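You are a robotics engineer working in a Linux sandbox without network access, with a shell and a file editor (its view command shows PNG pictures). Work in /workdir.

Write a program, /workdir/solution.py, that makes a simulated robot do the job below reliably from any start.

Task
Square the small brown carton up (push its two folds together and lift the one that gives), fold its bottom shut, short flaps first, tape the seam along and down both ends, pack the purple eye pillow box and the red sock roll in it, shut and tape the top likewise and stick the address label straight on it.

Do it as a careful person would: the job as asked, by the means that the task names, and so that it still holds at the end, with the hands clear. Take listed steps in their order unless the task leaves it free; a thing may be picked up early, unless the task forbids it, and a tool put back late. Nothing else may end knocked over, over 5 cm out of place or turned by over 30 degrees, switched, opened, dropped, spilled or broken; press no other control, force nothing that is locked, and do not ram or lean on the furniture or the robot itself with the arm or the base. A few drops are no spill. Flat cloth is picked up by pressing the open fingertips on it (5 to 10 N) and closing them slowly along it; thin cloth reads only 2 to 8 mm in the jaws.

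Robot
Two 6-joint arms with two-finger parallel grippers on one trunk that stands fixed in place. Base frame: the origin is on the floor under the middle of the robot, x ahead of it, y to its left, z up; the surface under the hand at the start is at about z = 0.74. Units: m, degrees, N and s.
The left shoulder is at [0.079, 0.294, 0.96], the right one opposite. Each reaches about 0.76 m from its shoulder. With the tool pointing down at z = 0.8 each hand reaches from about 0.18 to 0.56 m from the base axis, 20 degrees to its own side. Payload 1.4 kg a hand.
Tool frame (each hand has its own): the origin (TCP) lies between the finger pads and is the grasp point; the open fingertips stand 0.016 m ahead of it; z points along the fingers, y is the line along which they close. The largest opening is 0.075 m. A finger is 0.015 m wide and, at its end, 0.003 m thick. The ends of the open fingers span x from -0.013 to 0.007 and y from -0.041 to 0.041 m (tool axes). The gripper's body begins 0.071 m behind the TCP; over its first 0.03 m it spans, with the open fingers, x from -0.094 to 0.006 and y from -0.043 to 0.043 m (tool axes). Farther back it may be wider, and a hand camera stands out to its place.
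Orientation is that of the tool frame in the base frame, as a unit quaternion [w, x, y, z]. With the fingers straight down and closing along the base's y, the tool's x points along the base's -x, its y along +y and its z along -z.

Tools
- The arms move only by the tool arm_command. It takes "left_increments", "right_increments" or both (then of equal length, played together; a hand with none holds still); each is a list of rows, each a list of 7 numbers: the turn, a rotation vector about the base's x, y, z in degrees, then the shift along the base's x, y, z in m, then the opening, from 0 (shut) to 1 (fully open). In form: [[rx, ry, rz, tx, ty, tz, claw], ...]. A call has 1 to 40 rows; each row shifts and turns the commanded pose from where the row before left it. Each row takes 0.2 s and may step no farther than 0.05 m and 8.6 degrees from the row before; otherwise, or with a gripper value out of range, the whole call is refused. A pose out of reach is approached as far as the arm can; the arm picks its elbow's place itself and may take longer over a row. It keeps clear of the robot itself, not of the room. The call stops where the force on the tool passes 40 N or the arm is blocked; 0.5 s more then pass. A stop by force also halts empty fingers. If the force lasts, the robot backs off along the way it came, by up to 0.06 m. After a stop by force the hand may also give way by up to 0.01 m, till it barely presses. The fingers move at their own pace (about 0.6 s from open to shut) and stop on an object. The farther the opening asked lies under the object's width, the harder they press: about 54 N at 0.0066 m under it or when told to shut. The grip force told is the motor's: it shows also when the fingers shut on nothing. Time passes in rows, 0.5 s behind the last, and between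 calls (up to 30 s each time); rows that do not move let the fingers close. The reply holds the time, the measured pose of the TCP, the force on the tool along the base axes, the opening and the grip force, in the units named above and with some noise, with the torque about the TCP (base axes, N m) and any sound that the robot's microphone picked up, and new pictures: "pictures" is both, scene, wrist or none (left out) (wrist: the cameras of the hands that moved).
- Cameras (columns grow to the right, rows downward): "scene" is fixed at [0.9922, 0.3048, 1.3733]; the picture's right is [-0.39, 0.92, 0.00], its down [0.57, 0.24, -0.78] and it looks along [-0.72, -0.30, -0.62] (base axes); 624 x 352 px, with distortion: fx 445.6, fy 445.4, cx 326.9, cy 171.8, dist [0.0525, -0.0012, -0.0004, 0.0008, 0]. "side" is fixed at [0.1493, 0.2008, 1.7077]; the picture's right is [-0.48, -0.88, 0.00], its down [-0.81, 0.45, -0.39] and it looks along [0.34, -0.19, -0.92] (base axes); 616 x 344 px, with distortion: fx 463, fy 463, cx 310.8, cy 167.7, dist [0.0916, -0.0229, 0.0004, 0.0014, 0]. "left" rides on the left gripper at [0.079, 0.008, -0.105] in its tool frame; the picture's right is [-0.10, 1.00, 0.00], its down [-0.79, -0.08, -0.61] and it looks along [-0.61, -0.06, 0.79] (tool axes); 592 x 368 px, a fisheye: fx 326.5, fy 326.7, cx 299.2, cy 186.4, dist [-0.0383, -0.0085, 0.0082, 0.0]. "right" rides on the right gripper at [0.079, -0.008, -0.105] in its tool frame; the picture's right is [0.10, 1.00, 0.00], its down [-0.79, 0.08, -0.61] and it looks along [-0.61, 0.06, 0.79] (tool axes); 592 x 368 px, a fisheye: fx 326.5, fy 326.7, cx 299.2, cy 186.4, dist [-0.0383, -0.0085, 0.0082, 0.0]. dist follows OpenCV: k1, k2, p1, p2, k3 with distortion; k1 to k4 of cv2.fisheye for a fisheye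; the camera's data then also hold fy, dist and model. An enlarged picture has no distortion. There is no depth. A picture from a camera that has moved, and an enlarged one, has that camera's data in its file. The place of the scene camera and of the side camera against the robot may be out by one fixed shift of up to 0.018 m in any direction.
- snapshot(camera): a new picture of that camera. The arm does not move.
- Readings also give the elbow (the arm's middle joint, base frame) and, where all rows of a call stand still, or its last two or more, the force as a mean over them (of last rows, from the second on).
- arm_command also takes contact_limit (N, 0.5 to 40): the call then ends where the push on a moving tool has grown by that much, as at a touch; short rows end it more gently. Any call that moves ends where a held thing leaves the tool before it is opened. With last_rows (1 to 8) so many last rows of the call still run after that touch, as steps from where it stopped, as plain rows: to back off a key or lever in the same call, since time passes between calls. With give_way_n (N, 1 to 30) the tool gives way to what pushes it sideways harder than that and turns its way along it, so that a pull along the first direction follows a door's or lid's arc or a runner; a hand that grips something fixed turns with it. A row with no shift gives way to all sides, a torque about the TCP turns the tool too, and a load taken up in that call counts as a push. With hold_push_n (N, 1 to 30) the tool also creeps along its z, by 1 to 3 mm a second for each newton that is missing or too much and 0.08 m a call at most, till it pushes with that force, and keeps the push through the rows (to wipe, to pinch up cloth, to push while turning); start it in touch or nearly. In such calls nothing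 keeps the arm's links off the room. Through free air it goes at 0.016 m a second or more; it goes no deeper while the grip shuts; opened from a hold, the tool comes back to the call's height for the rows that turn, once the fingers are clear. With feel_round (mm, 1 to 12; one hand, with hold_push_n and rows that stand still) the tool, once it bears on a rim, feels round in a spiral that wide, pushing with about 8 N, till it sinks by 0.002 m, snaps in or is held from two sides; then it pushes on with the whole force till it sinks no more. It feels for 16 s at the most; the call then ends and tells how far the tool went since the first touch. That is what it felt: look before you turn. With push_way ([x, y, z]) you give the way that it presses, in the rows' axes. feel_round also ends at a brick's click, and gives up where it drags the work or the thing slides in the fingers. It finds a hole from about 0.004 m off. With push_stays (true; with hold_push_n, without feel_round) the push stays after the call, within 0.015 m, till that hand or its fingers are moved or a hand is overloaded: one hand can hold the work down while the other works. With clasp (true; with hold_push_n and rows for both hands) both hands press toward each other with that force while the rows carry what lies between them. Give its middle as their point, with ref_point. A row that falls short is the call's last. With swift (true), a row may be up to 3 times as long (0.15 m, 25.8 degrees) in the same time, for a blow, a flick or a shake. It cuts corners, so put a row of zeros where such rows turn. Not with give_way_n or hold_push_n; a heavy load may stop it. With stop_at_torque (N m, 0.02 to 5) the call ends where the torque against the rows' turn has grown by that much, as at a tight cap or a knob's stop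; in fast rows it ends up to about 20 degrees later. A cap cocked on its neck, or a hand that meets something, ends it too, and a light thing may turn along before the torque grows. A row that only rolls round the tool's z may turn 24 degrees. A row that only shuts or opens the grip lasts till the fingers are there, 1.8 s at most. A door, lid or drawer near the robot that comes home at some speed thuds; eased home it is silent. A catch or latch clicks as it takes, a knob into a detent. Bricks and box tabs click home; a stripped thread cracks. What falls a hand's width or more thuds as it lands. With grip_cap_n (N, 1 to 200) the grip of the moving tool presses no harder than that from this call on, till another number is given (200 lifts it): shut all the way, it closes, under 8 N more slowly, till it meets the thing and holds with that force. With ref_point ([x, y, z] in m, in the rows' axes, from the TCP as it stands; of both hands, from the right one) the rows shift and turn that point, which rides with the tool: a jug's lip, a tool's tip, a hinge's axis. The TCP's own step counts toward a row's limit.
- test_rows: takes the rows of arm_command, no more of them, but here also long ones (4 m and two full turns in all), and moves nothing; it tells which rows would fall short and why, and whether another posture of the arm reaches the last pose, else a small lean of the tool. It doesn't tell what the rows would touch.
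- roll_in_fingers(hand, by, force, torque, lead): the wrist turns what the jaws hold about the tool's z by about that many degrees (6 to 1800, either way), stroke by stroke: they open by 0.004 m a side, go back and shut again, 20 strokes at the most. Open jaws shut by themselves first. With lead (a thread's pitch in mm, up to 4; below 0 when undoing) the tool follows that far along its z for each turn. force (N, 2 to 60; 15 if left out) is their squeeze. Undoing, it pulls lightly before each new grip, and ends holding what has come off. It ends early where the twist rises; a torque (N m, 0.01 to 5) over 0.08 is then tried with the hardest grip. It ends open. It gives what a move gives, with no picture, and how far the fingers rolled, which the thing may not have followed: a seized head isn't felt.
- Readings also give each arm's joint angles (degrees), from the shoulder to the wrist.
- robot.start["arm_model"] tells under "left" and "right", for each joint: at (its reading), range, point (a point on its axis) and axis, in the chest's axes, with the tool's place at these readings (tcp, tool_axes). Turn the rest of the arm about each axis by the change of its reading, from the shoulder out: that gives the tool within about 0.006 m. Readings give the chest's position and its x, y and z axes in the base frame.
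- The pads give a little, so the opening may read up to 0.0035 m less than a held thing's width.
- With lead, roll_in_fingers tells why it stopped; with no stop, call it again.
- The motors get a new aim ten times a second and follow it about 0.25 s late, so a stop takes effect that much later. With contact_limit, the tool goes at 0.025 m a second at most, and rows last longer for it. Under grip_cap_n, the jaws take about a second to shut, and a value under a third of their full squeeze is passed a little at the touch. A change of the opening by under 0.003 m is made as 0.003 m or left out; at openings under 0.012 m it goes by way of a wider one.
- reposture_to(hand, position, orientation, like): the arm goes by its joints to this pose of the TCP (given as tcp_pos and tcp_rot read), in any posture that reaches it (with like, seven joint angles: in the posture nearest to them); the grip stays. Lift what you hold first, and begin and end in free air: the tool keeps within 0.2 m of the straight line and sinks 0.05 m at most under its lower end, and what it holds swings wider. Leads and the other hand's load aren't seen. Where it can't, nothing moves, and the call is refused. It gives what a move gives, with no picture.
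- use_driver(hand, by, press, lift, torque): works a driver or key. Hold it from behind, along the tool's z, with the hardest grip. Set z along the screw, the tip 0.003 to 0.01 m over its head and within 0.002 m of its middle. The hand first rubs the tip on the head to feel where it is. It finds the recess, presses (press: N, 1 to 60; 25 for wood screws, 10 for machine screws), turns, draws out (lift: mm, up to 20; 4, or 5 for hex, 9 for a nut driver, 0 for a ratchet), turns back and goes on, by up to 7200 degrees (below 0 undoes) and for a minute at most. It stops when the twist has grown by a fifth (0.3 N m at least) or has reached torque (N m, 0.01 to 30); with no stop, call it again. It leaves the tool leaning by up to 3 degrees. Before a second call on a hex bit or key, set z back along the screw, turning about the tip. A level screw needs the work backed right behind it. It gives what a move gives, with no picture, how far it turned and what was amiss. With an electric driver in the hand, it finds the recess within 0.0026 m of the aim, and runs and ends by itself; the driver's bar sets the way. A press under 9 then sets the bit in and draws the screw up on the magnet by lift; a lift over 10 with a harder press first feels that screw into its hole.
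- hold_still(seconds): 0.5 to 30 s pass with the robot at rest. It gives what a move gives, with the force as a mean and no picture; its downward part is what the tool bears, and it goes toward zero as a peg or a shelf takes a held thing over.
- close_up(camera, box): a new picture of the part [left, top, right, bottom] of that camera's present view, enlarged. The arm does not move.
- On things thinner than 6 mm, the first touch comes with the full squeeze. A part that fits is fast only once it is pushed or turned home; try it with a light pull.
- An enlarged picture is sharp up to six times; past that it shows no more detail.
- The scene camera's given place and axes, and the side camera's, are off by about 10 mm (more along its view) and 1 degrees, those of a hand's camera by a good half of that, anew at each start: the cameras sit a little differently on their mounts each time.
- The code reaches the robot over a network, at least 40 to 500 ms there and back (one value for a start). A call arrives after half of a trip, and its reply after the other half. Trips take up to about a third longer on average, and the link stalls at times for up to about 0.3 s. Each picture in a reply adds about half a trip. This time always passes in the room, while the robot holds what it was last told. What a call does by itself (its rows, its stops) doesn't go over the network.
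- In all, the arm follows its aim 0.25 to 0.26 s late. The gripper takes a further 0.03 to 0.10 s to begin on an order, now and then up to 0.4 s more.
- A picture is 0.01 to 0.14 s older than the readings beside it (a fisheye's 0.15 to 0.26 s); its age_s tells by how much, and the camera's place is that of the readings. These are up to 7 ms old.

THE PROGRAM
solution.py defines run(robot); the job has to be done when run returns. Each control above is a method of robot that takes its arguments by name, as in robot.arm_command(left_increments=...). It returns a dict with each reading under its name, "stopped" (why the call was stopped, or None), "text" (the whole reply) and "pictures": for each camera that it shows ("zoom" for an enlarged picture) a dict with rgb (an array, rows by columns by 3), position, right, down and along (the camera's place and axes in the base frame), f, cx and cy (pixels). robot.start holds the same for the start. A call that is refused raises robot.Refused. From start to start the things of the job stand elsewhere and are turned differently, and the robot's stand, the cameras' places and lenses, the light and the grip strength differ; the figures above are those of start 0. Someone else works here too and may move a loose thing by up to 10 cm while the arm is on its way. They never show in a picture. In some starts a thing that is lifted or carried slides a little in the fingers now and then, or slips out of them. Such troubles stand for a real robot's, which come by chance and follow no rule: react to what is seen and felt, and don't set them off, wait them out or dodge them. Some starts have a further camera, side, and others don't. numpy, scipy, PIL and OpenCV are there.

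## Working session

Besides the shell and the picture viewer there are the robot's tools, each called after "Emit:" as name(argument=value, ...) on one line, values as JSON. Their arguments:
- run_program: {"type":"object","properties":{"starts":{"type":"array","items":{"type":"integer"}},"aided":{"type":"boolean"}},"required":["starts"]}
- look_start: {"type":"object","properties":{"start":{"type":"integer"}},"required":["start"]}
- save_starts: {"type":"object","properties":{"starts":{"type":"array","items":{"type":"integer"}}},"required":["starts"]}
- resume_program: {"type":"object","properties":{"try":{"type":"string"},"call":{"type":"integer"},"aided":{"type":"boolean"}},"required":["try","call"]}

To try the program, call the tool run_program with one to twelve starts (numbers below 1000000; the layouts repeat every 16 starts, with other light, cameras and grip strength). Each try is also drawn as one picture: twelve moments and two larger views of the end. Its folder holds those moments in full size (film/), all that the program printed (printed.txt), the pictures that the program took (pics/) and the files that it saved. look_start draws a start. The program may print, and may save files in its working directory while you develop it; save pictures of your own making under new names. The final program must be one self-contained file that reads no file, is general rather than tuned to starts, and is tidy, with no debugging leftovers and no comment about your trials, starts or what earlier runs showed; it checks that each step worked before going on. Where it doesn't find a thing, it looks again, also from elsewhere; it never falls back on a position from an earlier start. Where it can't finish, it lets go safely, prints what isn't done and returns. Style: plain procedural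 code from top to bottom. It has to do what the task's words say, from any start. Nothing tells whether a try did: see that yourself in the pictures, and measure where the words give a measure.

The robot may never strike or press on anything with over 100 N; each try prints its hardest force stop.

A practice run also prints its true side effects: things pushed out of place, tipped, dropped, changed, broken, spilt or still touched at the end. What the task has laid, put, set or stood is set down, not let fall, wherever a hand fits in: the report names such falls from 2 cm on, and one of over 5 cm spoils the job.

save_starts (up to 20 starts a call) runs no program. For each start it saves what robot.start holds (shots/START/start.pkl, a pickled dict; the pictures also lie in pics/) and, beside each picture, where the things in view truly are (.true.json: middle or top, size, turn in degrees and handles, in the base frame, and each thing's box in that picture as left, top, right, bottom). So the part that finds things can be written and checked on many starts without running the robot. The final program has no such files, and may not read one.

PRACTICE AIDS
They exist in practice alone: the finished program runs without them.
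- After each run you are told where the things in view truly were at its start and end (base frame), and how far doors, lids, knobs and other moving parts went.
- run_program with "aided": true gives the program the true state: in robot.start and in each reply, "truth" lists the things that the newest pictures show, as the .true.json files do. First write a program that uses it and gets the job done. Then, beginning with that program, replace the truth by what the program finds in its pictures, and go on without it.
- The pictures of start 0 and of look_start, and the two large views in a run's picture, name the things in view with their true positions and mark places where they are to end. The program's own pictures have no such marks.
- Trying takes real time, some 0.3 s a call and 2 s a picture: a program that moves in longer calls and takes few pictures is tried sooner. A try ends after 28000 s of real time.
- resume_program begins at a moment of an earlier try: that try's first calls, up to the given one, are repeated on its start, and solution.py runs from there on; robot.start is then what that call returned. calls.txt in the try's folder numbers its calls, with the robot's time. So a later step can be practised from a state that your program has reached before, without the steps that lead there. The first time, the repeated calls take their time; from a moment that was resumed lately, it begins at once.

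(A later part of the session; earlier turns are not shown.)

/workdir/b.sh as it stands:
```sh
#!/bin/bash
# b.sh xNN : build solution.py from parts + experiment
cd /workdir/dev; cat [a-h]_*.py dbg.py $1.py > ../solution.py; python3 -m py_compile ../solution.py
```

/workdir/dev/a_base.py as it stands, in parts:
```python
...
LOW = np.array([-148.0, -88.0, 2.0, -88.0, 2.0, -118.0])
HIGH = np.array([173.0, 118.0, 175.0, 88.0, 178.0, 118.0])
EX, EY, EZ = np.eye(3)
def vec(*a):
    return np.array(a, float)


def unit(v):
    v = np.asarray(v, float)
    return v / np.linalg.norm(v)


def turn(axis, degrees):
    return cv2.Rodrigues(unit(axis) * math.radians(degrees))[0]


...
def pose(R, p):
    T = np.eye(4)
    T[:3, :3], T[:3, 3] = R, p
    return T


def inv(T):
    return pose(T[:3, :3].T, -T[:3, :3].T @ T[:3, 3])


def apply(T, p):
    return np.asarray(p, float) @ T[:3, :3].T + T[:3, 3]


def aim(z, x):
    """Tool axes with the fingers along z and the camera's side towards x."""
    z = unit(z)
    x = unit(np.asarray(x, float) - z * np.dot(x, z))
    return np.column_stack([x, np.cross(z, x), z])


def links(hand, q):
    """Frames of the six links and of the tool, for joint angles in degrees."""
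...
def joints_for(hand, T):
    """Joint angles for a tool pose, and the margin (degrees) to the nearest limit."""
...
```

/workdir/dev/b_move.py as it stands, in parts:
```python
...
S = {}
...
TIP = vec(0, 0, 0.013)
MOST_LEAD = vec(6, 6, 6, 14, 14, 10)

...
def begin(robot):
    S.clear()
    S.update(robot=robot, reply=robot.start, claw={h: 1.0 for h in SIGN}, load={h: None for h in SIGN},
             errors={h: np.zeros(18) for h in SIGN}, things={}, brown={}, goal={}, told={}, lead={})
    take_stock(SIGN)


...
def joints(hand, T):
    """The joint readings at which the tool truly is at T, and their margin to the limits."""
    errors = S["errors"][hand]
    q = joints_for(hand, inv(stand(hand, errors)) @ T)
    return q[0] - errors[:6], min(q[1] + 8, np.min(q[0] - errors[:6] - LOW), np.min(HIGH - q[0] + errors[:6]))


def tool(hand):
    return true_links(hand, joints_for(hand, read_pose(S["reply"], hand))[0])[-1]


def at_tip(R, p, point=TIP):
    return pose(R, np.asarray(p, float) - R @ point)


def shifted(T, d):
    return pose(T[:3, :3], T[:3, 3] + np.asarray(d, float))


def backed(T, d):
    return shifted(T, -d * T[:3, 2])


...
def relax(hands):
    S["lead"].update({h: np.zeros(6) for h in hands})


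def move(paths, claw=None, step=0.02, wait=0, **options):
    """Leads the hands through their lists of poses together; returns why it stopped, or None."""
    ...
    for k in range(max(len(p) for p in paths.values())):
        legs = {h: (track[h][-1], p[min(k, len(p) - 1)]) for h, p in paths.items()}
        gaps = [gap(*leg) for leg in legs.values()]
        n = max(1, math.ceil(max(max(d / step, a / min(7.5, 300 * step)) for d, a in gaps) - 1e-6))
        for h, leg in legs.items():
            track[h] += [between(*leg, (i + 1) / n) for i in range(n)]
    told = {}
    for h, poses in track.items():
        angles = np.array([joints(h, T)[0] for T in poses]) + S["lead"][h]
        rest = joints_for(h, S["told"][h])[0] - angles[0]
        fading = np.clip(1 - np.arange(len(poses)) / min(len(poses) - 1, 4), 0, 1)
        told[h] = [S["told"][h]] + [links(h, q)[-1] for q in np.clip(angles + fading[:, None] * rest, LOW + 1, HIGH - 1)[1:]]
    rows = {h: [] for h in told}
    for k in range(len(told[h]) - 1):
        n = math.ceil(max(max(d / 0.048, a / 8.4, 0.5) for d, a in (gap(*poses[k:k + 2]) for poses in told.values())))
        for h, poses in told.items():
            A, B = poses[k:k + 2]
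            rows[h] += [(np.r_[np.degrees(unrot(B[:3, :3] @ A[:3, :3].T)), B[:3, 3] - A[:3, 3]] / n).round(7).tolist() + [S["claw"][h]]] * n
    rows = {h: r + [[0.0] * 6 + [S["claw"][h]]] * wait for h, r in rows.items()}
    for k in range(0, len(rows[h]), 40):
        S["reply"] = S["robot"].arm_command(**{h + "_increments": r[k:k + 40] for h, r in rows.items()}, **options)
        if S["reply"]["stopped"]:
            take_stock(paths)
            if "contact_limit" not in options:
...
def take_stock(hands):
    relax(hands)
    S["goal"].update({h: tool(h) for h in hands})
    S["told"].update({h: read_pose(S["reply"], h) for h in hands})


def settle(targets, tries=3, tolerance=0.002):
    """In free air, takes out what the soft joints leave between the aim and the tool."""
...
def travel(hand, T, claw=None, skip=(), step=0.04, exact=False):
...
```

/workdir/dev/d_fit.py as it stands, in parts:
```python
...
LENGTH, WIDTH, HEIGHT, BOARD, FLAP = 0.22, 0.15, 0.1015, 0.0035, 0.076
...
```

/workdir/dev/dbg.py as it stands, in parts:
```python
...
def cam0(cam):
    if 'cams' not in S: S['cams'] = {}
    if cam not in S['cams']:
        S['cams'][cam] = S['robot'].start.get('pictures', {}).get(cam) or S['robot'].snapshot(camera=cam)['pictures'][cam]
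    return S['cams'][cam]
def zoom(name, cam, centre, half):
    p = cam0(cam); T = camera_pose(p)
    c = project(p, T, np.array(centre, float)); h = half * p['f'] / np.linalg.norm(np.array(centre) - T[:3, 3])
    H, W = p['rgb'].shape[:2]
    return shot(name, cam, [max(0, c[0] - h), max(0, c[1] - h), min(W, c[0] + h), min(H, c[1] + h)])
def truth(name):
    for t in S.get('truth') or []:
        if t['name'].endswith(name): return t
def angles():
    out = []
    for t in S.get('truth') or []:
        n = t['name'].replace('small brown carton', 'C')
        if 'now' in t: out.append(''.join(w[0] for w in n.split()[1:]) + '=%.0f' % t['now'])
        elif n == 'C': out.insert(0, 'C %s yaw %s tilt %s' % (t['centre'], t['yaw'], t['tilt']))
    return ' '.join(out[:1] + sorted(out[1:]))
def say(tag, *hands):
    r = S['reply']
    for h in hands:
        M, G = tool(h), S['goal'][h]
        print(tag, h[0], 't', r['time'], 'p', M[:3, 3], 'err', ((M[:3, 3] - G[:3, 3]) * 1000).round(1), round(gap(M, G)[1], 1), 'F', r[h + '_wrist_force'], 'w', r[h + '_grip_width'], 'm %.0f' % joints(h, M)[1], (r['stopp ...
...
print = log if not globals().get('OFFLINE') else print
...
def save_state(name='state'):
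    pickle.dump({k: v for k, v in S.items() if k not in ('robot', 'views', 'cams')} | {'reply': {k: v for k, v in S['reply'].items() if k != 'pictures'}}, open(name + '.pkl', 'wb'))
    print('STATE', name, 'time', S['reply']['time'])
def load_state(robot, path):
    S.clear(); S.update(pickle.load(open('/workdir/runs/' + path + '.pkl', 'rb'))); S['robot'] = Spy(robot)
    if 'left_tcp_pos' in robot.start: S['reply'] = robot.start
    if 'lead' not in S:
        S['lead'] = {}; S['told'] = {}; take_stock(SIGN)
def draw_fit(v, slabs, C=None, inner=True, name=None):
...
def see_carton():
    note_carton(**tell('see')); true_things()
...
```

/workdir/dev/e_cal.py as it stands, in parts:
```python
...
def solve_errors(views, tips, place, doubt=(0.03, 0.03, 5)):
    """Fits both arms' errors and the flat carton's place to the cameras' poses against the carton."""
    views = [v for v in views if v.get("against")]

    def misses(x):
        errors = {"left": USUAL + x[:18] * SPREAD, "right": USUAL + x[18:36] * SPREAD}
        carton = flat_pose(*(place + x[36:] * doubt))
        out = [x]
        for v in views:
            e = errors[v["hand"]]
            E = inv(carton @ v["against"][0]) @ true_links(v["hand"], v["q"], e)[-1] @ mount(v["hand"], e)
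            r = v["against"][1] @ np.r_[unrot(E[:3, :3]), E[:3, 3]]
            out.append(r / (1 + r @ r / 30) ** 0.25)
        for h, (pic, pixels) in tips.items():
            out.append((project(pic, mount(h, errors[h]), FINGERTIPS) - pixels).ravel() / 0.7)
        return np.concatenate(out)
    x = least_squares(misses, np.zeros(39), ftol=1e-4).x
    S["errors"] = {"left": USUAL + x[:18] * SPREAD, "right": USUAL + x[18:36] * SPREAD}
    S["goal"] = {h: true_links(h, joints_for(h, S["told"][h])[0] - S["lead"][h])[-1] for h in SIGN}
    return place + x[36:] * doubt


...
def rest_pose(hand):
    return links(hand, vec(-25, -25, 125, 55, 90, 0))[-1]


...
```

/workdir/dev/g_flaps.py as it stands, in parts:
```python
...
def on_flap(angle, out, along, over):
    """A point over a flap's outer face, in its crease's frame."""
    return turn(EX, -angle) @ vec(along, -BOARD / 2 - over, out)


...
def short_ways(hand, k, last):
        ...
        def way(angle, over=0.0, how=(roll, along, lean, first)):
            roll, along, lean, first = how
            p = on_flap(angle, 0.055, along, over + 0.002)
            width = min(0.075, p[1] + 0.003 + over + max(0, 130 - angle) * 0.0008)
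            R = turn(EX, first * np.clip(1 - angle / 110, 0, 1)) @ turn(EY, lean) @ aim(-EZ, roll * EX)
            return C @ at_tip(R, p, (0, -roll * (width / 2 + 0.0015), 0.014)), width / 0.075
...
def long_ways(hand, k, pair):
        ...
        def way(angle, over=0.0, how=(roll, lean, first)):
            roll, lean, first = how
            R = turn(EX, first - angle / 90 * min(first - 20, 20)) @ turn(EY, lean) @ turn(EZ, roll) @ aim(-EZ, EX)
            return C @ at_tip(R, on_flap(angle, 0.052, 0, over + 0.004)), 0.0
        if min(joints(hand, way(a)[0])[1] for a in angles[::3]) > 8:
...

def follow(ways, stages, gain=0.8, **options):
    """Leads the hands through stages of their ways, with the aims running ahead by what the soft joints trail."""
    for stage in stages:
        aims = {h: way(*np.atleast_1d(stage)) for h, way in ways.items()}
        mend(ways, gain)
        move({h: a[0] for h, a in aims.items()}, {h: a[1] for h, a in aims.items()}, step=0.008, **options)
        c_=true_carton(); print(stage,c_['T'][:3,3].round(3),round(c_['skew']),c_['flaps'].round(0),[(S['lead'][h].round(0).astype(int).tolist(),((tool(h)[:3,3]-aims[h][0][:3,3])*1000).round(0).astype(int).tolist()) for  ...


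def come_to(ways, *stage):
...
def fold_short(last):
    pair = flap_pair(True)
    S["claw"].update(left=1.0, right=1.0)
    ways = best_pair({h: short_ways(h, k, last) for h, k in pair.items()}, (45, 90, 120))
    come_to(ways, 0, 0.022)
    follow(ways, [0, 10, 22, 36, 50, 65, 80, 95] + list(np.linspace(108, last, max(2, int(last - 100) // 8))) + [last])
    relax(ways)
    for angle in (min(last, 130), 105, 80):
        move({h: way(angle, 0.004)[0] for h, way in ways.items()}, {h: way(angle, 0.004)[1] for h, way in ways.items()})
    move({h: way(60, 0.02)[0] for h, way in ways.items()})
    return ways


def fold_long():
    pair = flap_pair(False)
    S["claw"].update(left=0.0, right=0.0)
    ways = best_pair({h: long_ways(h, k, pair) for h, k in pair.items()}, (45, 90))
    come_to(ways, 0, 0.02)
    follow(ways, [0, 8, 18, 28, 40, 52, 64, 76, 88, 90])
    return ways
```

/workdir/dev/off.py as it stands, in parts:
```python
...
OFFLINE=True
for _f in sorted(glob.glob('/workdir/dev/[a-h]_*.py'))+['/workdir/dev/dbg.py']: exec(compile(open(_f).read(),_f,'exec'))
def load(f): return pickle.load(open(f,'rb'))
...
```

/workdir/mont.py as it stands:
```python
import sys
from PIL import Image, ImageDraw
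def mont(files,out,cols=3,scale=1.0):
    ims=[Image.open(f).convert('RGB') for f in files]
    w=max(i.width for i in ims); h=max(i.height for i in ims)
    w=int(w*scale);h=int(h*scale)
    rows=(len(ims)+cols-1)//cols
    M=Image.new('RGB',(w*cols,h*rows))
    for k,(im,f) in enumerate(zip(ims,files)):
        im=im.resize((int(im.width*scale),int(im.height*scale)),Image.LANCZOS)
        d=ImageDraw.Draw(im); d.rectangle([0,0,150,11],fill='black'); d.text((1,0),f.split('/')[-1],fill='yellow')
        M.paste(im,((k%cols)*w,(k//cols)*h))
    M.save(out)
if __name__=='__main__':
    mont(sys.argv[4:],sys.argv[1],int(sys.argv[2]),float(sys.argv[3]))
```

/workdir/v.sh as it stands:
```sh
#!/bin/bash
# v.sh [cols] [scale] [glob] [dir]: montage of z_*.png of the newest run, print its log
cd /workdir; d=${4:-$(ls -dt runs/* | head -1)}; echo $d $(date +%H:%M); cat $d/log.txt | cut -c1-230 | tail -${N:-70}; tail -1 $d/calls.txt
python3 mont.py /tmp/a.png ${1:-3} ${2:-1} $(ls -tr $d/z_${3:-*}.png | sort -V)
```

```bash
cd /workdir
python3 - <<'EOF'
s=open('dev/b_move.py').read()
s=s.replace('''        angles = np.array([joints(h, T)[0] for T in poses]) + S["lead"][h]
        rest = joints_for(h, S["told"][h])[0] - angles[0]
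        fading = np.clip(1 - np.arange(len(poses)) / min(len(poses) - 1, 4), 0, 1)
        told[h] = [S["told"][h]] + [links(h, q)[-1] for q in np.clip(angles + fading[:, None] * rest, LOW + 1, HIGH - 1)[1:]]
''','''        angles = np.array([joints(h, T)[0] for T in poses]) + S["lead"][h]
        fading = np.clip(1 - np.arange(len(poses)) / min(len(poses) - 1, 4), 0, 1)
        angles += fading[:, None] * (joints_for(h, S["told"][h])[0] - STICK * S["drag"][h] - angles[0])
        told[h] = [S["told"][h]]
        for last, q in zip(angles, angles[1:]):
            S["drag"][h] = np.clip(S["drag"][h] + (q - last) / 0.2, -1, 1)
            told[h].append(links(h, np.clip(q + STICK * S["drag"][h], LOW + 1, HIGH - 1))[-1])
''')
s=s.replace('''MOST_LEAD =''','''STICK = vec(0.2, 0.47, 0.38, 0.45, 0.35, 0.35)
MOST_LEAD =''')
s=s.replace("told={}, lead={})","told={}, lead={}, drag={})")
s=s.replace('''    S["goal"].update({h: tool(h) for h in hands})
''','''    S["goal"].update({h: tool(h) for h in hands})
    S["drag"].update({h: np.zeros(6) for h in hands})
''')
open('dev/b_move.py','w').write(s)
s=open('dev/e_cal.py').read()
s=s.replace('''joints_for(h, S["told"][h])[0] - S["lead"][h])''','''joints_for(h, S["told"][h])[0] - S["lead"][h] - STICK * S["drag"][h])''')
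open('dev/e_cal.py','w').write(s)
s=open('dev/dbg.py').read()
s=s.replace("if 'lead' not in S:\n        S['lead'] = {};","if 'drag' not in S:\n        S['drag'] = {}; S['lead'] = {};")
open('dev/dbg.py','w').write(s)
s=open('dev/g_flaps.py').read()
s=s.replace("on_flap(angle, 0.055,","on_flap(angle, 0.05,")
s=s.replace("""for h in ways])
""","""for h in ways])
        if S.get('film'): zoom(S['film'],'scene',c_['T'][:3,3]+(0,0,0.08),0.14); S['film']+=1
""")
open('dev/g_flaps.py','w').write(s)
EOF
cat > dev/x24.py <<'EOF'
def run(robot):
    load_state(robot,'037_start0/state'); cam0('scene'); see_carton(); c=S['carton']['T'][:3,3]+(0,0,0.07); S['film']=1
    fold_short(145); S['film']=0; zoom(50,'scene',c,0.2); see_carton(); save_state('short')
EOF
./b.sh x24
```

```text
(no output)
```

Emit:
resume_program(try="037_start0", call=102, aided=true)

```text
start 0: the program ran to its end; ended at 219 s after 72 calls; force stops 0; side effects: none; picture: runs/045_start0/film.png
truly, at the start (base frame, m): small brown carton middle [0.44, 0.015, 0.742], turned -90.0 degrees; purple eye pillow box middle [0.338, 0.28, 0.758], turned -84.0 degrees; small brown carton inside top [0.395, 0.015, 0.818], turned -90.0 degrees; red sock roll middle [0.37, -0.32, 0.76], turned -86.0 degrees; address label middle [0.52, 0.305, 0.815], turned -90.0 degrees; small brown carton back bottom flap middle [0.351, -0.135, 0.751], turned to 0.0 degrees (shut 90.0, open 0.0); small brown carton back wall middle [0.44, -0.135, 0.751], turned to 178.0 degrees (shut 90.0, open 0.0); small brown carton front bottom flap middle [0.351, 0.015, 0.742], turned to 0.0 degrees (shut 90.0, open 0.0); small brown carton left bottom flap middle [0.355, 0.05, 0.748], turned to 0.0 degrees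 (shut 90.0, open 0.0); small brown carton left wall middle [0.44, 0.05, 0.748], turned to 2.0 degrees (shut 90.0, open 0.0); label feeder middle [0.546, 0.305, 0.777], turned -90.0 degrees; small brown carton back top flap middle [0.529, -0.135, 0.751], turned to 0.0 degrees (shut 90.0, open 0.0); small brown carton right top flap middle [0.525, -0.17, 0.744], turned to -0.0 degrees (shut 90.0, open 0.0); small brown carton left top flap middle [0.525, 0.05, 0.748], turned to 0.0 degrees (shut 90.0, open 0.0); small brown carton front top flap middle [0.529, 0.015, 0.742], turned to 0.0 degrees (shut 90.0, open 0.0); red tape gun middle [0.459, -0.448, 0.769], turned 5.0 degrees
truly, at the end (base frame, m): small brown carton middle [0.362, -0.101, 0.866], turned -43.0 degrees; purple eye pillow box middle [0.338, 0.28, 0.758], turned -84.0 degrees; small brown carton inside top [0.414, -0.045, 0.911], turned -43.0 degrees; red sock roll middle [0.37, -0.32, 0.76], turned -86.0 degrees; address label middle [0.52, 0.305, 0.815], turned -90.0 degrees; small brown carton right bottom flap middle [0.472, -0.097, 0.919], turned to 82.0 degrees (shut 90.0, open 0.0); small brown carton left bottom flap middle [0.362, 0.002, 0.918], turned to 82.6 degrees (shut 90.0, open 0.0); small brown carton left wall middle [0.335, 0.029, 0.866], turned to 87.4 degrees (shut 90.0, open 0.0); small brown carton front bottom flap middle [0.361, -0.102, 0.955], turned to -1.5 degrees (shut 90.0, open 0.0); small brown carton right wall middle [0.498, -0.124, 0.866], turned to 87.4 degrees (shut 90.0, open 0.0); small brown carton back bottom flap middle [0.472, 0.007, 0.955], turned to -1.5 degrees (shut 90.0, open 0.0); small brown carton left top flap middle [0.336, 0.029, 0.782],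 turned to 1.3 degrees (shut 90.0, open 0.0); small brown carton back wall middle [0.471, 0.006, 0.866], turned to 92.6 degrees (shut 90.0, open 0.0); small brown carton right top flap middle [0.498, -0.124, 0.782], turned to -0.0 degrees (shut 90.0, open 0.0); small brown carton front top flap middle [0.362, -0.101, 0.778], turned to 0.6 degrees (shut 90.0, open 0.0); small brown carton back top flap middle [0.471, 0.006, 0.778], turned to 1.1 degrees (shut 90.0, open 0.0)
truly, parts that move: small brown carton back bottom flap turns from 90 (shut) to 0 (open) degrees: 0 at the start, -2.2 to 0.1 on the way, -1.5 at the end; small brown carton back wall turns from 90 (shut) to 0 (open) degrees: 178 at the start, 92.5 to 178 on the way, 92.6 at the end; small brown carton front bottom flap turns from 90 (shut) to 0 (open) degrees: 0 at the start, -1.5 to 0.3 on the way, -1.5 at the end; small brown carton left bottom flap turns from 90 (shut) to 0 (open) degrees: 0 at the start, 0 to 143.9 on the way, 82.6 at the end; small brown carton left wall turns from 90 (shut) to 0 (open) degrees: 2 at the start, 2 to 87.5 on the way, 87.4 at the end; small brown carton back top flap turns from 90 (shut) to 0 (open) degrees: 0 at the start, 0 to 1.8 on the way, 1.1 at the end; small brown carton right top flap turns from 90 (shut) to 0 (open) degrees: -0 at the start, -0 to -0 on the way, -0 at the end; small brown carton left top flap turns from 90 (shut) to 0 (open) degrees: 0 at the start, 0 to 1.3 on the way, 1.3 at the end
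```

```bash
cd /workdir && ./v.sh 4 0.65
```

```text
runs/045_start0 22:50
see t 170.0 at [ 0.412 -0.04   0.866] x [-0.73  0.68 -0.  ] z [ 0. -0. -1.] skew 87.0 [ 0. -0.  0. -0.  1.  1.  2. -0.]
pair 0.69 [12, 48] [(0.0, (1, np.float64(0.045), 0, 40)), (0.0, (-1, np.float64(-0.045), -10, -15))]
0 [ 0.408 -0.036  0.866] 85 [ 0.  2.  0.  3.  1.  1.  2. -0.] [([0, 1, 2, -4, -1, 0], [-3, 2, -4]), ([0, 2, -2, 2, 0, 0], [3, -2, -1])]
10 [ 0.409 -0.039  0.866] 85 [ 0.  7.  0.  8.  1.  1.  1. -0.] [([0, 1, 2, -4, -1, 0], [-4, 3, -4]), ([0, 1, -1, 1, 0, 0], [3, -4, 0])]
22 [ 0.412 -0.041  0.867] 84 [ 0. 13.  0. 15.  1.  1.  1. -0.] [([0, 1, 1, -5, -1, 0], [-5, 3, -3]), ([1, 1, -2, 2, -1, 1], [6, -6, 3])]
36 [ 0.415 -0.045  0.866] 84 [ 0. 22.  0. 23.  1.  1.  1. -0.] [([0, 1, 1, -6, -1, 1], [-5, 2, 0]), ([1, 1, -2, 3, -2, 1], [9, -8, 5])]
50 [ 0.415 -0.045  0.866] 84 [-1. 38. -1. 38.  1.  1.  1. -0.] [([0, 2, 1, -7, 0, 1], [-2, 0, 1]), ([2, 1, -1, 3, -4, 1], [8, -6, 6])]
65 [ 0.415 -0.044  0.866] 86 [-2. 57. -2. 64.  1.  1.  1. -0.] [([0, 2, 1, -7, 0, 1], [0, -1, -1]), ([2, 2, -1, 4, -6, 2], [0, 2, 2])]
80 [ 0.416 -0.044  0.866] 87 [-2. 71. -2. 76.  1.  1.  1. -0.] [([0, 2, 1, -7, 0, 1], [4, -4, 2]), ([2, 2, -1, 4, -6, 2], [-9, 9, 3])]
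95 [ 0.416 -0.044  0.866] 87 [-2. 85. -2. 90.  1.  1.  1. -0.] [([0, 2, 1, -6, 0, 1], [5, -4, 2]), ([1, 2, -1, 3, -3, 1], [-10, 9, -1])]
108.0 [ 0.416 -0.045  0.866] 88 [ -2.  97.  -2. 101.   1.   1.   1.  -0.] [([0, 2, 2, -5, 0, 1], [5, -6, 3]), ([1, 2, -1, 2, -2, 0], [-9, 6, -1])]
117.25 [ 0.415 -0.043  0.866] 88 [ -2. 108.  -2. 111.   1.   1.   1.  -0.] [([0, 2, 2, -4, 0, 1], [5, -3, 1]), ([0, 2, -1, 1, 0, 0], [-5, 2, -2])]
126.5 [ 0.414 -0.042  0.866] 87 [ -2. 119.  -2. 123.   1.   1.   1.  -0.] [([0, 2, 2, -3, 0, 1], [3, -3, 1]), ([0, 2, -1, 1, 0, 0], [-1, -1, -1])]
135.75 [ 0.413 -0.041  0.866] 87 [ -2. 130.  -2. 131.   1.   1.   1.  -0.] [([0, 2, 2, -2, 0, 1], [2, -2, -1]), ([0, 2, -1, 0, 1, 0], [0, -1, 0])]
145.0 [ 0.413 -0.041  0.866] 87 [ -2. 141.  -2. 138.   1.   1.   1.  -0.] [([0, 2, 2, -1, 0, 0], [1, -1, -2]), ([0, 2, -1, 0, 0, 0], [1, 0, 4])]
145 [ 0.413 -0.041  0.866] 87 [ -2. 142.  -2. 140.   0.   1.   1.  -0.] [([0, 2, 2, -1, 0, 0], [1, 0, -2]), ([0, 2, -1, 0, 0, 0], [1, 0, 0])]
see t 217.8 at [ 0.414 -0.045  0.866] x [-0.73  0.68  0.  ] z [ 0.  0. -1.] skew 87.4 [-2. 83. -2. 82.  1.  1.  1. -0.]
STATE short time 217.8
174 218.6 s snapshot
```

View /tmp/a.png

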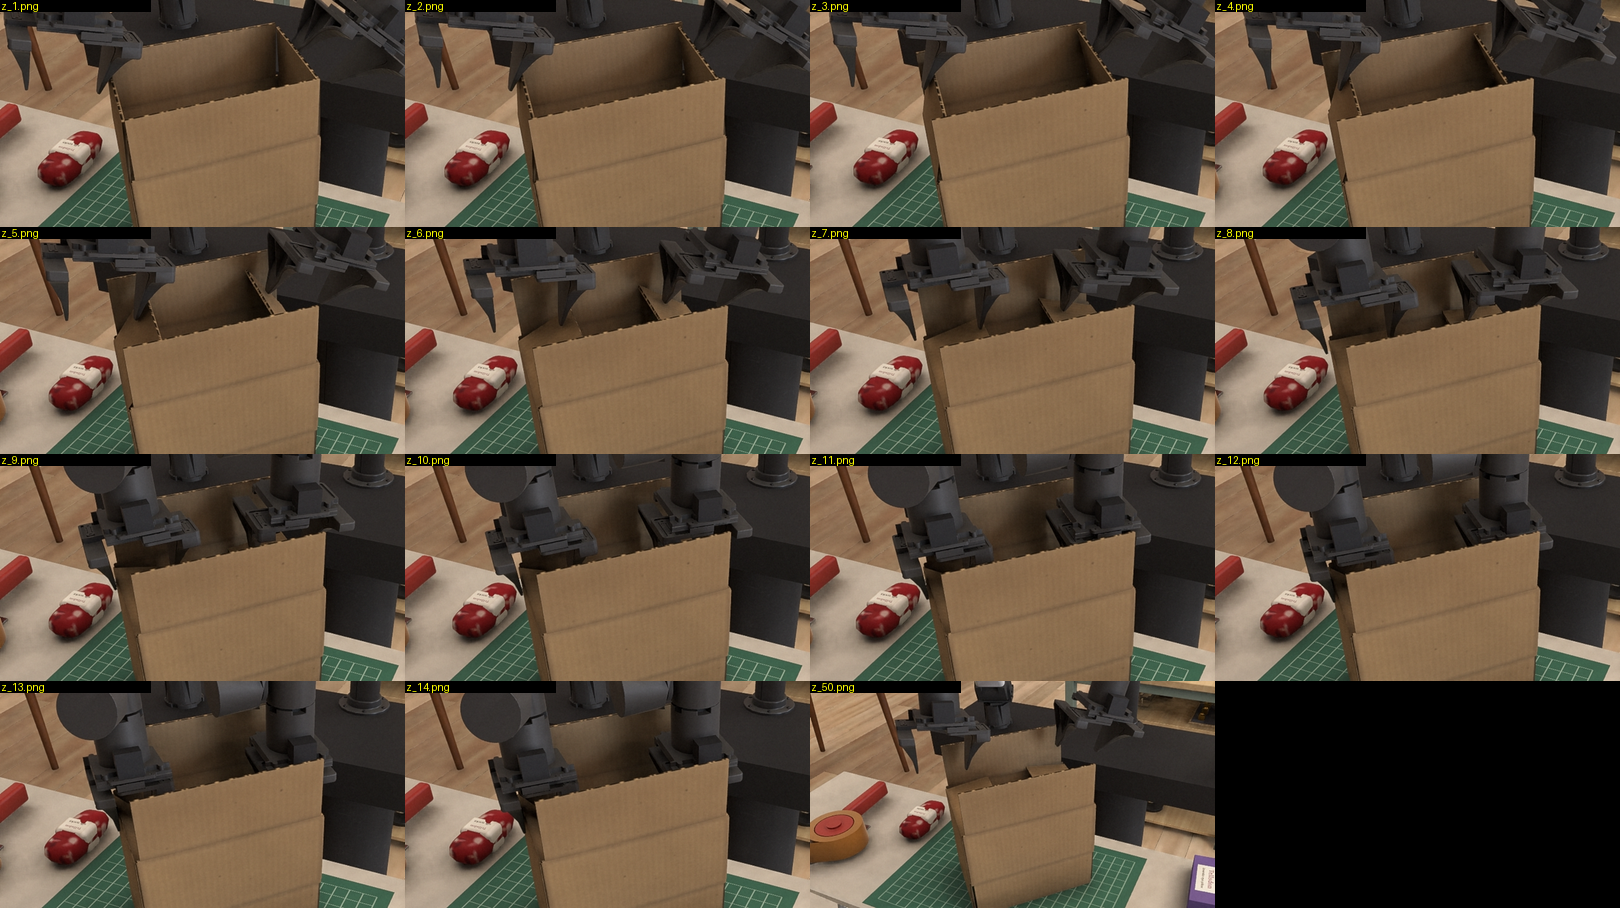

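```bash
cd /workdir && python3 - <<'EOF'
s=open('dev/g_flaps.py').read()
s=s.replace("""    follow(ways, [0, 10, 22, 36, 50, 65, 80, 95] + list(np.linspace(108, last, max(2, int(last - 100) // 8))) + [last])
""","""    follow(ways, np.linspace(0, last, round(last / 9)))
    follow(ways, [last], wait=15)
""")
s=s.replace("[0, 8, 18, 28, 40, 52, 64, 76, 88, 90]","list(range(0, 91, 9)) + [90]").replace("on_flap(angle, 0.052,","on_flap(angle, 0.048,")
s=s.replace("def follow(ways, stages, gain=0.8,","def follow(ways, stages, gain=0.9,")
open('dev/g_flaps.py','w').write(s)
EOF
cat > dev/x24.py <<'EOF'
def press_pose(along, lean, depth):
    T=S['carton']['T']; f=T[:3,0]*np.sign(T[1,0]); top=T[:3,3]+EZ*(HEIGHT/2+BOARD)
    R=aim(-EZ*math.cos(math.radians(lean))-f*math.sin(math.radians(lean)), f)
    return at_tip(R, top+f*along-EZ*depth)
def run(robot):
    load_state(robot,'037_start0/state'); cam0('scene'); see_carton(); c=S['carton']['T'][:3,3]+(0,0,0.07)
    fold_short(154); see_carton(); save_state('short'); S['film']=1
    ways=fold_long(); S['film']=0; save_state('long')
    relax(ways); move({h:w(70,0.005)[0] for h,w in ways.items()}); move({h:w(40,0.02)[0] for h,w in ways.items()}); see_carton(); zoom(20,'scene',c,0.2)
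    save_state('half')
    if min(S['carton']['flaps'][[0,2]])<40: return
    travel('right',rest_pose('right'))
    P=lambda d,w: (press_pose(0.05,20,d),w)
    travel('left',*P(-0.075,1.0),exact=True); say('over','left')
    follow({'left':P},((-0.04,1.0),(-0.03,0.9),(-0.02,0.8),(-0.01,0.7),(-0.005,0.65),(0.0,0.6),(0.003,0.6),(0.003,0.6))); say('pressed','left')
    zoom(21,'scene',c,0.2); see_carton(); save_state('pressed')
EOF
./b.sh x24
```

```text
(no output)
```

Emit:
resume_program(try="037_start0", call=102, aided=true)

```text
start 0: the program ran to its end; ended at 281 s after 154 calls; force stops 0; side effects: mail carton back bottom is still touched; mail carton front bottom is still touched; picture: runs/046_start0/film.png
truly, at the start (base frame, m): small brown carton middle [0.44, 0.015, 0.742], turned -90.0 degrees; purple eye pillow box middle [0.338, 0.28, 0.758], turned -84.0 degrees; small brown carton inside top [0.395, 0.015, 0.818], turned -90.0 degrees; red sock roll middle [0.37, -0.32, 0.76], turned -86.0 degrees; address label middle [0.52, 0.305, 0.815], turned -90.0 degrees; small brown carton back bottom flap middle [0.351, -0.135, 0.751], turned to 0.0 degrees (shut 90.0, open 0.0); small brown carton back wall middle [0.44, -0.135, 0.751], turned to 178.0 degrees (shut 90.0, open 0.0); small brown carton front bottom flap middle [0.351, 0.015, 0.742], turned to 0.0 degrees (shut 90.0, open 0.0); small brown carton left bottom flap middle [0.355, 0.05, 0.748], turned to 0.0 degrees (shut 90.0, open 0.0); small brown carton left wall middle [0.44, 0.05, 0.748], turned to 2.0 degrees (shut 90.0, open 0.0); label feeder middle [0.546, 0.305, 0.777], turned -90.0 degrees; small brown carton back top flap middle [0.529,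 -0.135, 0.751], turned to 0.0 degrees (shut 90.0, open 0.0); small brown carton right top flap middle [0.525, -0.17, 0.744], turned to -0.0 degrees (shut 90.0, open 0.0); small brown carton left top flap middle [0.525, 0.05, 0.748], turned to 0.0 degrees (shut 90.0, open 0.0); small brown carton front top flap middle [0.529, 0.015, 0.742], turned to 0.0 degrees (shut 90.0, open 0.0); red tape gun middle [0.459, -0.448, 0.769], turned 5.0 degrees
truly, at the end (base frame, m): small brown carton middle [0.368, -0.087, 0.866], turned -45.0 degrees; purple eye pillow box middle [0.338, 0.28, 0.758], turned -84.0 degrees; small brown carton inside top [0.422, -0.033, 0.911], turned -45.0 degrees; red sock roll middle [0.37, -0.32, 0.76], turned -86.0 degrees; address label middle [0.52, 0.305, 0.815], turned -90.0 degrees; small brown carton left bottom flap middle [0.371, 0.016, 0.913], turned to 90.0 degrees (shut 90.0, open 0.0); small brown carton front bottom flap middle [0.395, -0.06, 0.917], turned to 90.3 degrees (shut 90.0, open 0.0); small brown carton back bottom flap middle [0.453, -0.01, 0.917], turned to 90.3 degrees (shut 90.0, open 0.0); small brown carton left wall middle [0.345, 0.044, 0.866], turned to 87.6 degrees (shut 90.0, open 0.0); small brown carton back wall middle [0.48, 0.017, 0.866], turned to 92.4 degrees (shut 90.0, open 0.0); small brown carton right bottom flap middle [0.477, -0.086, 0.913], turned to 90.0 degrees (shut 90.0, open 0.0); small brown carton left top flap middle [0.346, 0.044, 0.782], turned to 1.3 degrees (shut 90.0, open 0.0); small brown carton right wall middle [0.503, -0.114, 0.866], turned to 87.6 degrees (shut 90.0, open 0.0); small brown carton front top flap middle [0.368, -0.087, 0.778], turned to -0.0 degrees (shut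 90.0, open 0.0); small brown carton back top flap middle [0.48, 0.016, 0.778], turned to 1.7 degrees (shut 90.0, open 0.0); small brown carton right top flap middle [0.503, -0.114, 0.782], turned to -0.0 degrees (shut 90.0, open 0.0)
truly, parts that move: small brown carton back bottom flap turns from 90 (shut) to 0 (open) degrees: 0 at the start, -2 to 90.3 on the way, 90.3 at the end; small brown carton back wall turns from 90 (shut) to 0 (open) degrees: 178 at the start, 92.3 to 178 on the way, 92.4 at the end; small brown carton front bottom flap turns from 90 (shut) to 0 (open) degrees: 0 at the start, -0.3 to 90.3 on the way, 90.3 at the end; small brown carton left bottom flap turns from 90 (shut) to 0 (open) degrees: 0 at the start, 0 to 150 on the way, 90 at the end; small brown carton left wall turns from 90 (shut) to 0 (open) degrees: 2 at the start, 2 to 87.7 on the way, 87.6 at the end; small brown carton back top flap turns from 90 (shut) to 0 (open) degrees: 0 at the start, 0 to 4 on the way, 1.7 at the end; small brown carton right top flap turns from 90 (shut) to 0 (open) degrees: -0 at the start, -0 to -0 on the way, -0 at the end; small brown carton left top flap turns from 90 (shut) to 0 (open) degrees: 0 at the start, 0 to 1.3 on the way, 1.3 at the end
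```

```bash
cd /workdir && N=48 ./v.sh 4 0.6
```

```text
runs/046_start0 22:53
0.0 [ 0.408 -0.037  0.866] 85 [ 0.  2.  0.  3.  1.  1.  2. -0.] [([0, 1, 2, -4, -1, 0], [-5, 1, -3]), ([0, 1, -2, 1, 1, 0], [3, -3, -3])]
9.625 [ 0.409 -0.039  0.866] 85 [ 0.  7.  0.  8.  1.  1.  1. -0.] [([0, 2, 1, -4, -1, 0], [-5, 2, -5]), ([1, 1, -2, 2, 0, 0], [2, -5, 0])]
19.25 [ 0.412 -0.041  0.866] 85 [ 0. 12.  0. 13.  1.  1.  1. -0.] [([0, 2, 1, -5, -1, 1], [-4, 3, -4]), ([1, 1, -3, 3, -1, 1], [5, -5, 2])]
28.875 [ 0.418 -0.046  0.868] 85 [ 0. 14.  0. 22.  1.  1.  1. -0.] [([0, 1, 1, -6, -1, 1], [-4, 2, -2]), ([1, 2, -3, 4, -2, 1], [7, -5, 5])]
38.5 [ 0.42  -0.047  0.866] 85 [ 0. 22. -0. 31.  1.  1.  1. -0.] [([0, 2, 1, -6, 0, 1], [-3, 0, 0]), ([2, 1, -2, 4, -4, 1], [9, -6, 4])]
48.125 [ 0.42  -0.046  0.866] 85 [-0. 34. -2. 52.  1.  1.  1. -0.] [([0, 1, 1, -7, 0, 1], [-1, -1, 1]), ([2, 1, -1, 4, -5, 2], [2, 0, 2])]
57.75 [ 0.42  -0.047  0.866] 86 [-0. 44. -2. 61.  1.  1.  1. -0.] [([0, 1, 1, -7, 1, 1], [1, -1, 1]), ([2, 2, -1, 5, -6, 1], [-6, 7, 4])]
67.375 [ 0.421 -0.048  0.866] 87 [-0. 54. -2. 70.  1.  1.  1. -0.] [([0, 2, 1, -7, 1, 1], [3, -2, 2]), ([2, 2, -1, 4, -4, 1], [-7, 7, 0])]
77.0 [ 0.422 -0.048  0.866] 87 [-0. 63. -2. 78.  1.  1.  1. -0.] [([0, 2, 1, -6, 1, 1], [3, -3, 4]), ([1, 2, -1, 4, -3, 1], [-6, 5, -1])]
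86.625 [ 0.422 -0.048  0.866] 87 [-0. 75. -2. 86.  1.  1.  1. -0.] [([0, 2, 2, -6, 1, 1], [5, -4, 2]), ([1, 2, -1, 3, -2, 0], [-6, 3, -2])]
96.25 [ 0.422 -0.048  0.866] 87 [-0. 86. -2. 91.  1.  1.  1. -0.] [([0, 2, 2, -5, 1, 1], [5, -5, 3]), ([0, 2, -1, 2, -1, 0], [-5, 2, 1])]
105.875 [ 0.422 -0.048  0.866] 88 [-0. 97. -2. 99.  1.  1.  1. -0.] [([0, 2, 2, -3, 0, 1], [5, -5, 2]), ([0, 2, -1, 1, 0, 0], [-4, 1, -1])]
115.5 [ 0.421 -0.047  0.866] 87 [ -0. 110.  -2. 107.   1.   1.   1.  -0.] [([0, 2, 2, -2, 1, 1], [3, -2, 1]), ([0, 2, -1, 0, 1, 0], [-2, -1, 1])]
125.125 [ 0.42  -0.045  0.866] 87 [ -0. 121.  -2. 121.   1.   1.   1.  -0.] [([0, 2, 2, -1, 1, 1], [2, -2, 1]), ([0, 2, -1, 0, 1, 0], [2, -1, -2])]
134.75 [ 0.417 -0.042  0.866] 87 [ -0. 135.  -2. 128.   1.   1.   1.  -0.] [([0, 2, 3, -1, 0, 0], [1, 0, -3]), ([0, 2, -1, 0, 0, 0], [2, -1, 3])]
144.375 [ 0.415 -0.039  0.866] 87 [ -0. 140.  -2. 138.   1.   1.   1.  -0.] [([0, 2, 2, 0, 0, 0], [1, 0, -2]), ([0, 2, -1, 1, 0, 0], [1, 2, 3])]
154.0 [ 0.414 -0.037  0.866] 87 [ -0. 150.  -2. 152.   1.   1.   1.  -0.] [([0, 1, 2, 0, 0, 0], [0, 1, -2]), ([0, 2, -1, 0, 0, 0], [0, 2, -3])]
154 [ 0.413 -0.037  0.866] 87 [ -0. 150.  -2. 152.   1.   1.   1.  -0.] [([0, 1, 2, 0, 0, 0], [-1, 1, -2]), ([0, 2, -1, 1, 1, 0], [0, 1, -3])]
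see t 219.0 at [ 0.415 -0.041  0.866] x [-0.74  0.68 -0.  ] z [-0. -0. -1.] skew 87.4 [-0. 95. -2. 96.  1.  1.  1. -0.]
STATE short time 219.0
pair 1.07 [77, 17] [(0.0, (90, 30, 40)), (0.0, (240, 0, 55))]
0 [ 0.416 -0.041  0.867] 87 [-0. 95. -2. 96.  1.  1.  1. -0.] [([0, 1, 2, -3, -1, 0], [1, 0, -2]), ([1, 1, -1, 0, 0, -1], [-1, 0, -1])]
9 [ 0.417 -0.039  0.866] 87 [ 2. 94.  2. 95.  1.  1.  1. -0.] [([0, 0, 3, -3, -1, 1], [5, 5, -2]), ([1, 1, -1, 0, 0, 0], [-4, -2, -6])]
18 [ 0.417 -0.039  0.866] 87 [ 7. 94.  6. 94.  1.  1.  1. -0.] [([1, 0, 2, -3, -1, 0], [8, 6, -2]), ([0, 1, -1, 0, 0, 0], [-7, -4, -7])]
27 [ 0.419 -0.036  0.866] 87 [13. 94. 12. 93.  1.  1.  1. -0.] [([1, 0, 2, -2, -2, 0], [12, 7, 3]), ([0, 1, -2, -2, -1, 0], [-5, -4, -5])]
36 [ 0.419 -0.036  0.866] 87 [23. 94. 23. 93.  1.  1.  1. -0.] [([2, 0, 3, 0, -4, 0], [10, 5, 5]), ([1, 1, -2, -4, -1, 0], [-3, -1, 3])]
45 [ 0.418 -0.036  0.866] 88 [36. 90. 41. 90.  1.  1.  1. -0.] [([3, 1, 3, 1, -5, 0], [2, -1, 3]), ([1, 2, -2, -4, -1, 0], [1, 2, 1])]
54 [ 0.418 -0.036  0.866] 88 [43. 90. 52. 90.  1.  1.  1. -0.] [([3, 1, 3, 1, -5, -1], [-5, -5, 5]), ([1, 2, -2, -4, 0, 0], [1, 2, 2])]
63 [ 0.42  -0.035  0.866] 88 [50. 90. 61. 90. -1.  1.  3. -0.] [([2, 1, 3, 1, -4, -1], [-7, -5, 4]), ([0, 2, -2, -3, 0, 0], [2, 3, 4])]
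72 [ 0.421 -0.034  0.866] 88 [56. 90. 67. 90. -2.  1.  4. -0.] [([2, 1, 3, 1, -2, 0], [-5, -4, 5]), ([0, 2, -2, -3, 0, 0], [3, 3, 6])]
81 [ 0.421 -0.034  0.866] 88 [67. 90. 76. 90. -2.  1.  4. -0.] [([2, 2, 3, 0, -1, 0], [-5, -4, 4]), ([0, 2, -1, -3, 1, 0], [4, 4, 6])]
90 [ 0.421 -0.034  0.866] 88 [77. 90. 87. 90. -2.  1.  4. -0.] [([1, 2, 3, 0, 0, 0], [-6, -4, 1]), ([0, 3, -1, -2, 1, -1], [4, 5, 6])]
90 [ 0.421 -0.034  0.866] 88 [82. 90. 86. 90. -2.  1.  4. -0.] [([1, 2, 3, 0, 1, 0], [-5, -4, 0]), ([0, 3, -1, 0, 1, -1], [5, 5, 3])]
STATE long time 252.0
see t 255.3 at [ 0.42  -0.035  0.866] x [-0.71  0.7   0.  ] z [ 0.  0. -1.] skew 87.7 [44. 90. 48. 90. -0.  1.  2. -0.]
STATE half time 255.3
over l t 264.6 p [0.3803 0.0019 1.0069] err [-0.4 -0.9 -1. ] 0.3 F [3.4, -1.8, 4.5] w 0.0748 m 16 
(-0.04, 1.0) [ 0.419 -0.035  0.866] 88 [46. 90. 48. 90. -0.  1.  2. -0.] [([0, 1, 0, 0, 0, 0], [0, -1, 1])]
(-0.03, 0.9) [ 0.421 -0.033  0.866] 88 [51. 90. 52. 90. -0.  1.  2. -0.] [([0, 1, 1, -1, 0, 0], [0, -1, 5])]
(-0.02, 0.8) [ 0.422 -0.033  0.866] 88 [59. 90. 61. 90. -0.  1.  2. -0.] [([0, 2, 1, 0, 0, 0], [2, -1, 6])]
(-0.01, 0.7) [ 0.422 -0.033  0.866] 88 [71. 90. 71. 90. -0.  1.  2. -0.] [([0, 3, 1, 0, 0, 0], [2, -2, 6])]
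(-0.005, 0.65) [ 0.422 -0.033  0.866] 88 [75. 90. 76. 90. -0.  1.  2. -0.] [([0, 3, 1, 0, 0, 0], [3, -1, 7])]
(0.0, 0.6) [ 0.422 -0.033  0.866] 88 [84. 90. 84. 90. -0.  1.  2. -0.] [([0, 4, 2, 0, 0, 0], [2, -2, 3])]
(0.003, 0.6) [ 0.422 -0.033  0.866] 88 [86. 90. 87. 90. -0.  1.  2. -0.] [([0, 4, 1, 1, 0, 0], [2, -2, 4])]
(0.003, 0.6) [ 0.422 -0.033  0.866] 88 [90. 90. 90. 90. -0.  1.  2. -0.] [([0, 5, 1, 2, -1, 0], [2, -1, 1])]
pressed l t 278.9 p [0.3826 0.0013 0.9306] err [ 1.9 -1.5  0.7] 0.7 F [0.2, 0.6, 7.3] w 0.0442 m 34 
see t 278.9 at [ 0.422 -0.033  0.866] x [-0.71  0.71 -0.  ] z [ 0.  0. -1.] skew 87.6 [90. 90. 90. 90. -0.  1.  2. -0.]
STATE pressed time 278.9
256 280.5 s snapshot
```

View /tmp/a.png

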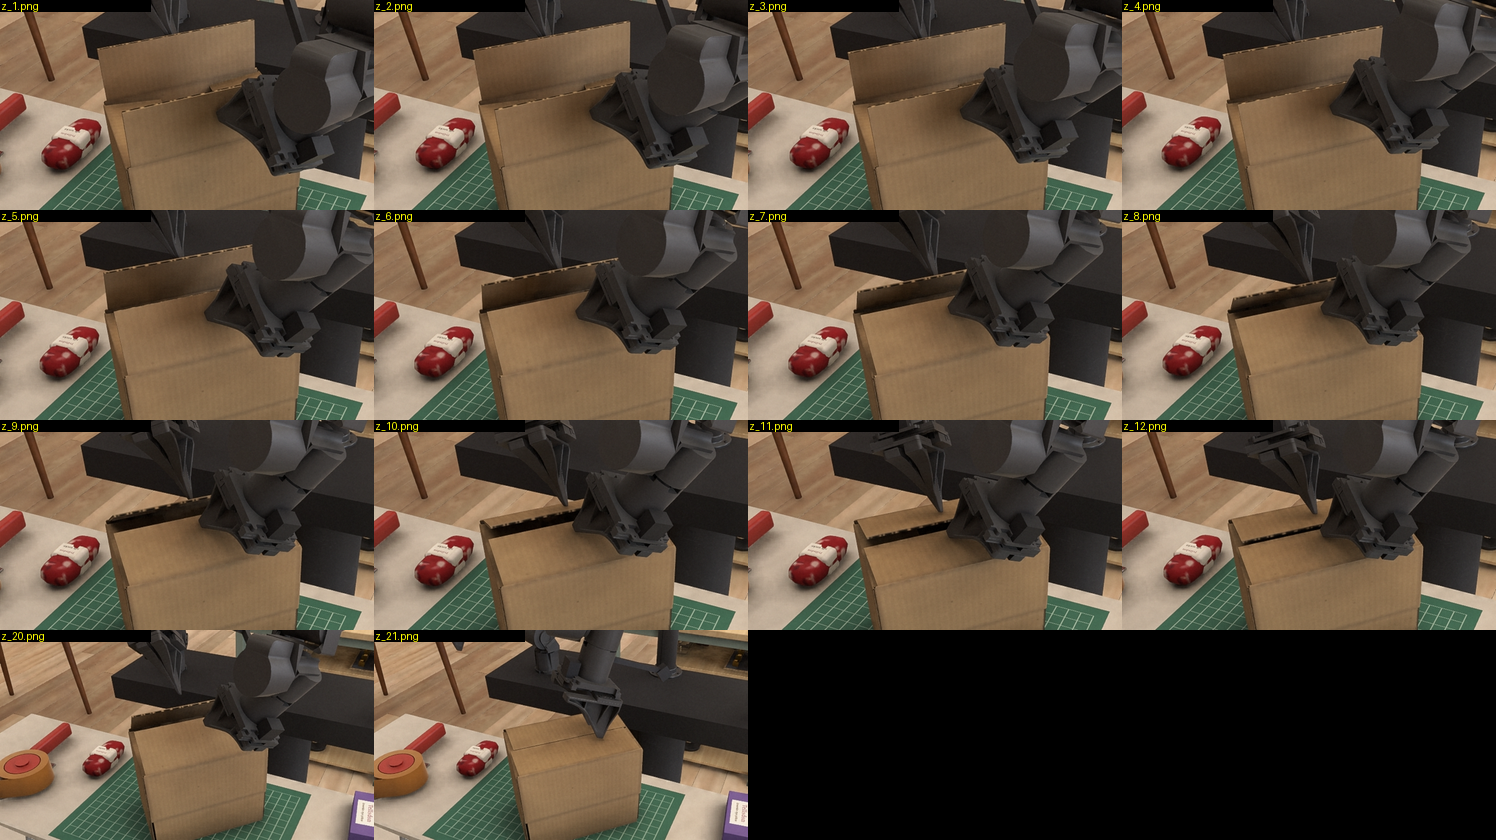

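```bash
cd /workdir
cat > dev/x26.py <<'EOF'
ROLLER=vec(0.141,-0.0495,0)
def gun_at(p,f,g):
    f=unit(f); u=-EZ*math.cos(math.radians(g))-f*math.sin(math.radians(g)); w=np.cross(EZ,f); R=np.column_stack([u,np.cross(w,u),w])
    return pose(R,np.array(p)-R@ROLLER)
def gunpose():
    t=truth('tape gun'); return pose(turn(EZ,t['yaw']),t['centre'])
def run(robot):
    load_state(robot,'046_start0/pressed'); cam0('scene'); cam0('side'); S['things'].pop('gun')
    G=pose(turn(EZ,5),(0.459,-0.448,0.769))
    b=math.radians(20); H=pose(aim((math.sin(b),0,-math.cos(b)),-EX),vec(-0.055,-0.0165,-0.007))
    T=G@H; travel('right',backed(T,0.09),0.8,exact=True)
    move({'right':T},step=0.015); settle({'right':T})
    move({},{'right':0},wait=4)
    G=pose(turn(EZ,60),(0.48,-0.46,0.769)); P=G@H
    move({'right':[shifted(T,(0,0,0.07)),shifted(P,(0,0,0.07)),shifted(P,(0,0,0.01))]},step=0.015); say('park','right')
    move({},{'right':0.8},wait=3); move({'right':backed(P,0.1)})
    zoom(0,'side',G[:3,3],0.2); print(truth('tape gun')); G=gunpose()
    b=math.radians(15); H=pose(aim((math.sin(b),0,-math.cos(b)),EX),vec(-0.045,-0.0165,-0.007))
    T=G@H; print(joints('right',T)); travel('right',backed(T,0.09),0.8,exact=True)
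    move({'right':T},step=0.015); settle({'right':T}); say('at','right')
    move({},{'right':0},wait=4); H=inv(G)@tool('right')
    move({'right':shifted(T,(0,0,0.15))},step=0.015); say('up','right')
    S['load']['right']=np.array([np.r_[apply(inv(H),c),r] for c,r in (((0.035,0.009,0),0.062),((0.141,-0.05,0),0.03),((-0.14,-0.016,0),0.025))])
    T=S['carton']['T']; f=T[:3,0]*np.sign(T[1,0]); top=T[:3,3]+EZ*(HEIGHT/2+BOARD/2)
    for g in (-60,-40,-20,0): print(g,joints('right',gun_at(top-f*0.16-EZ*0.04,f,g)@H))
    A=gun_at(top-f*0.16-EZ*0.04,f,-20)@H
    travel('right',A,exact=True); say('vert','right')
    S['H']=H; zoom(1,'scene',top-f*0.12+(0,0,0.05),0.2); print(truth('tape gun'), (tool('right')@inv(H))[:3,3]); zoom(2,'scene',top-f*0.15-EZ*0.04,0.06); save_state()
EOF
./b.sh x26
```

```text
(no output)
```

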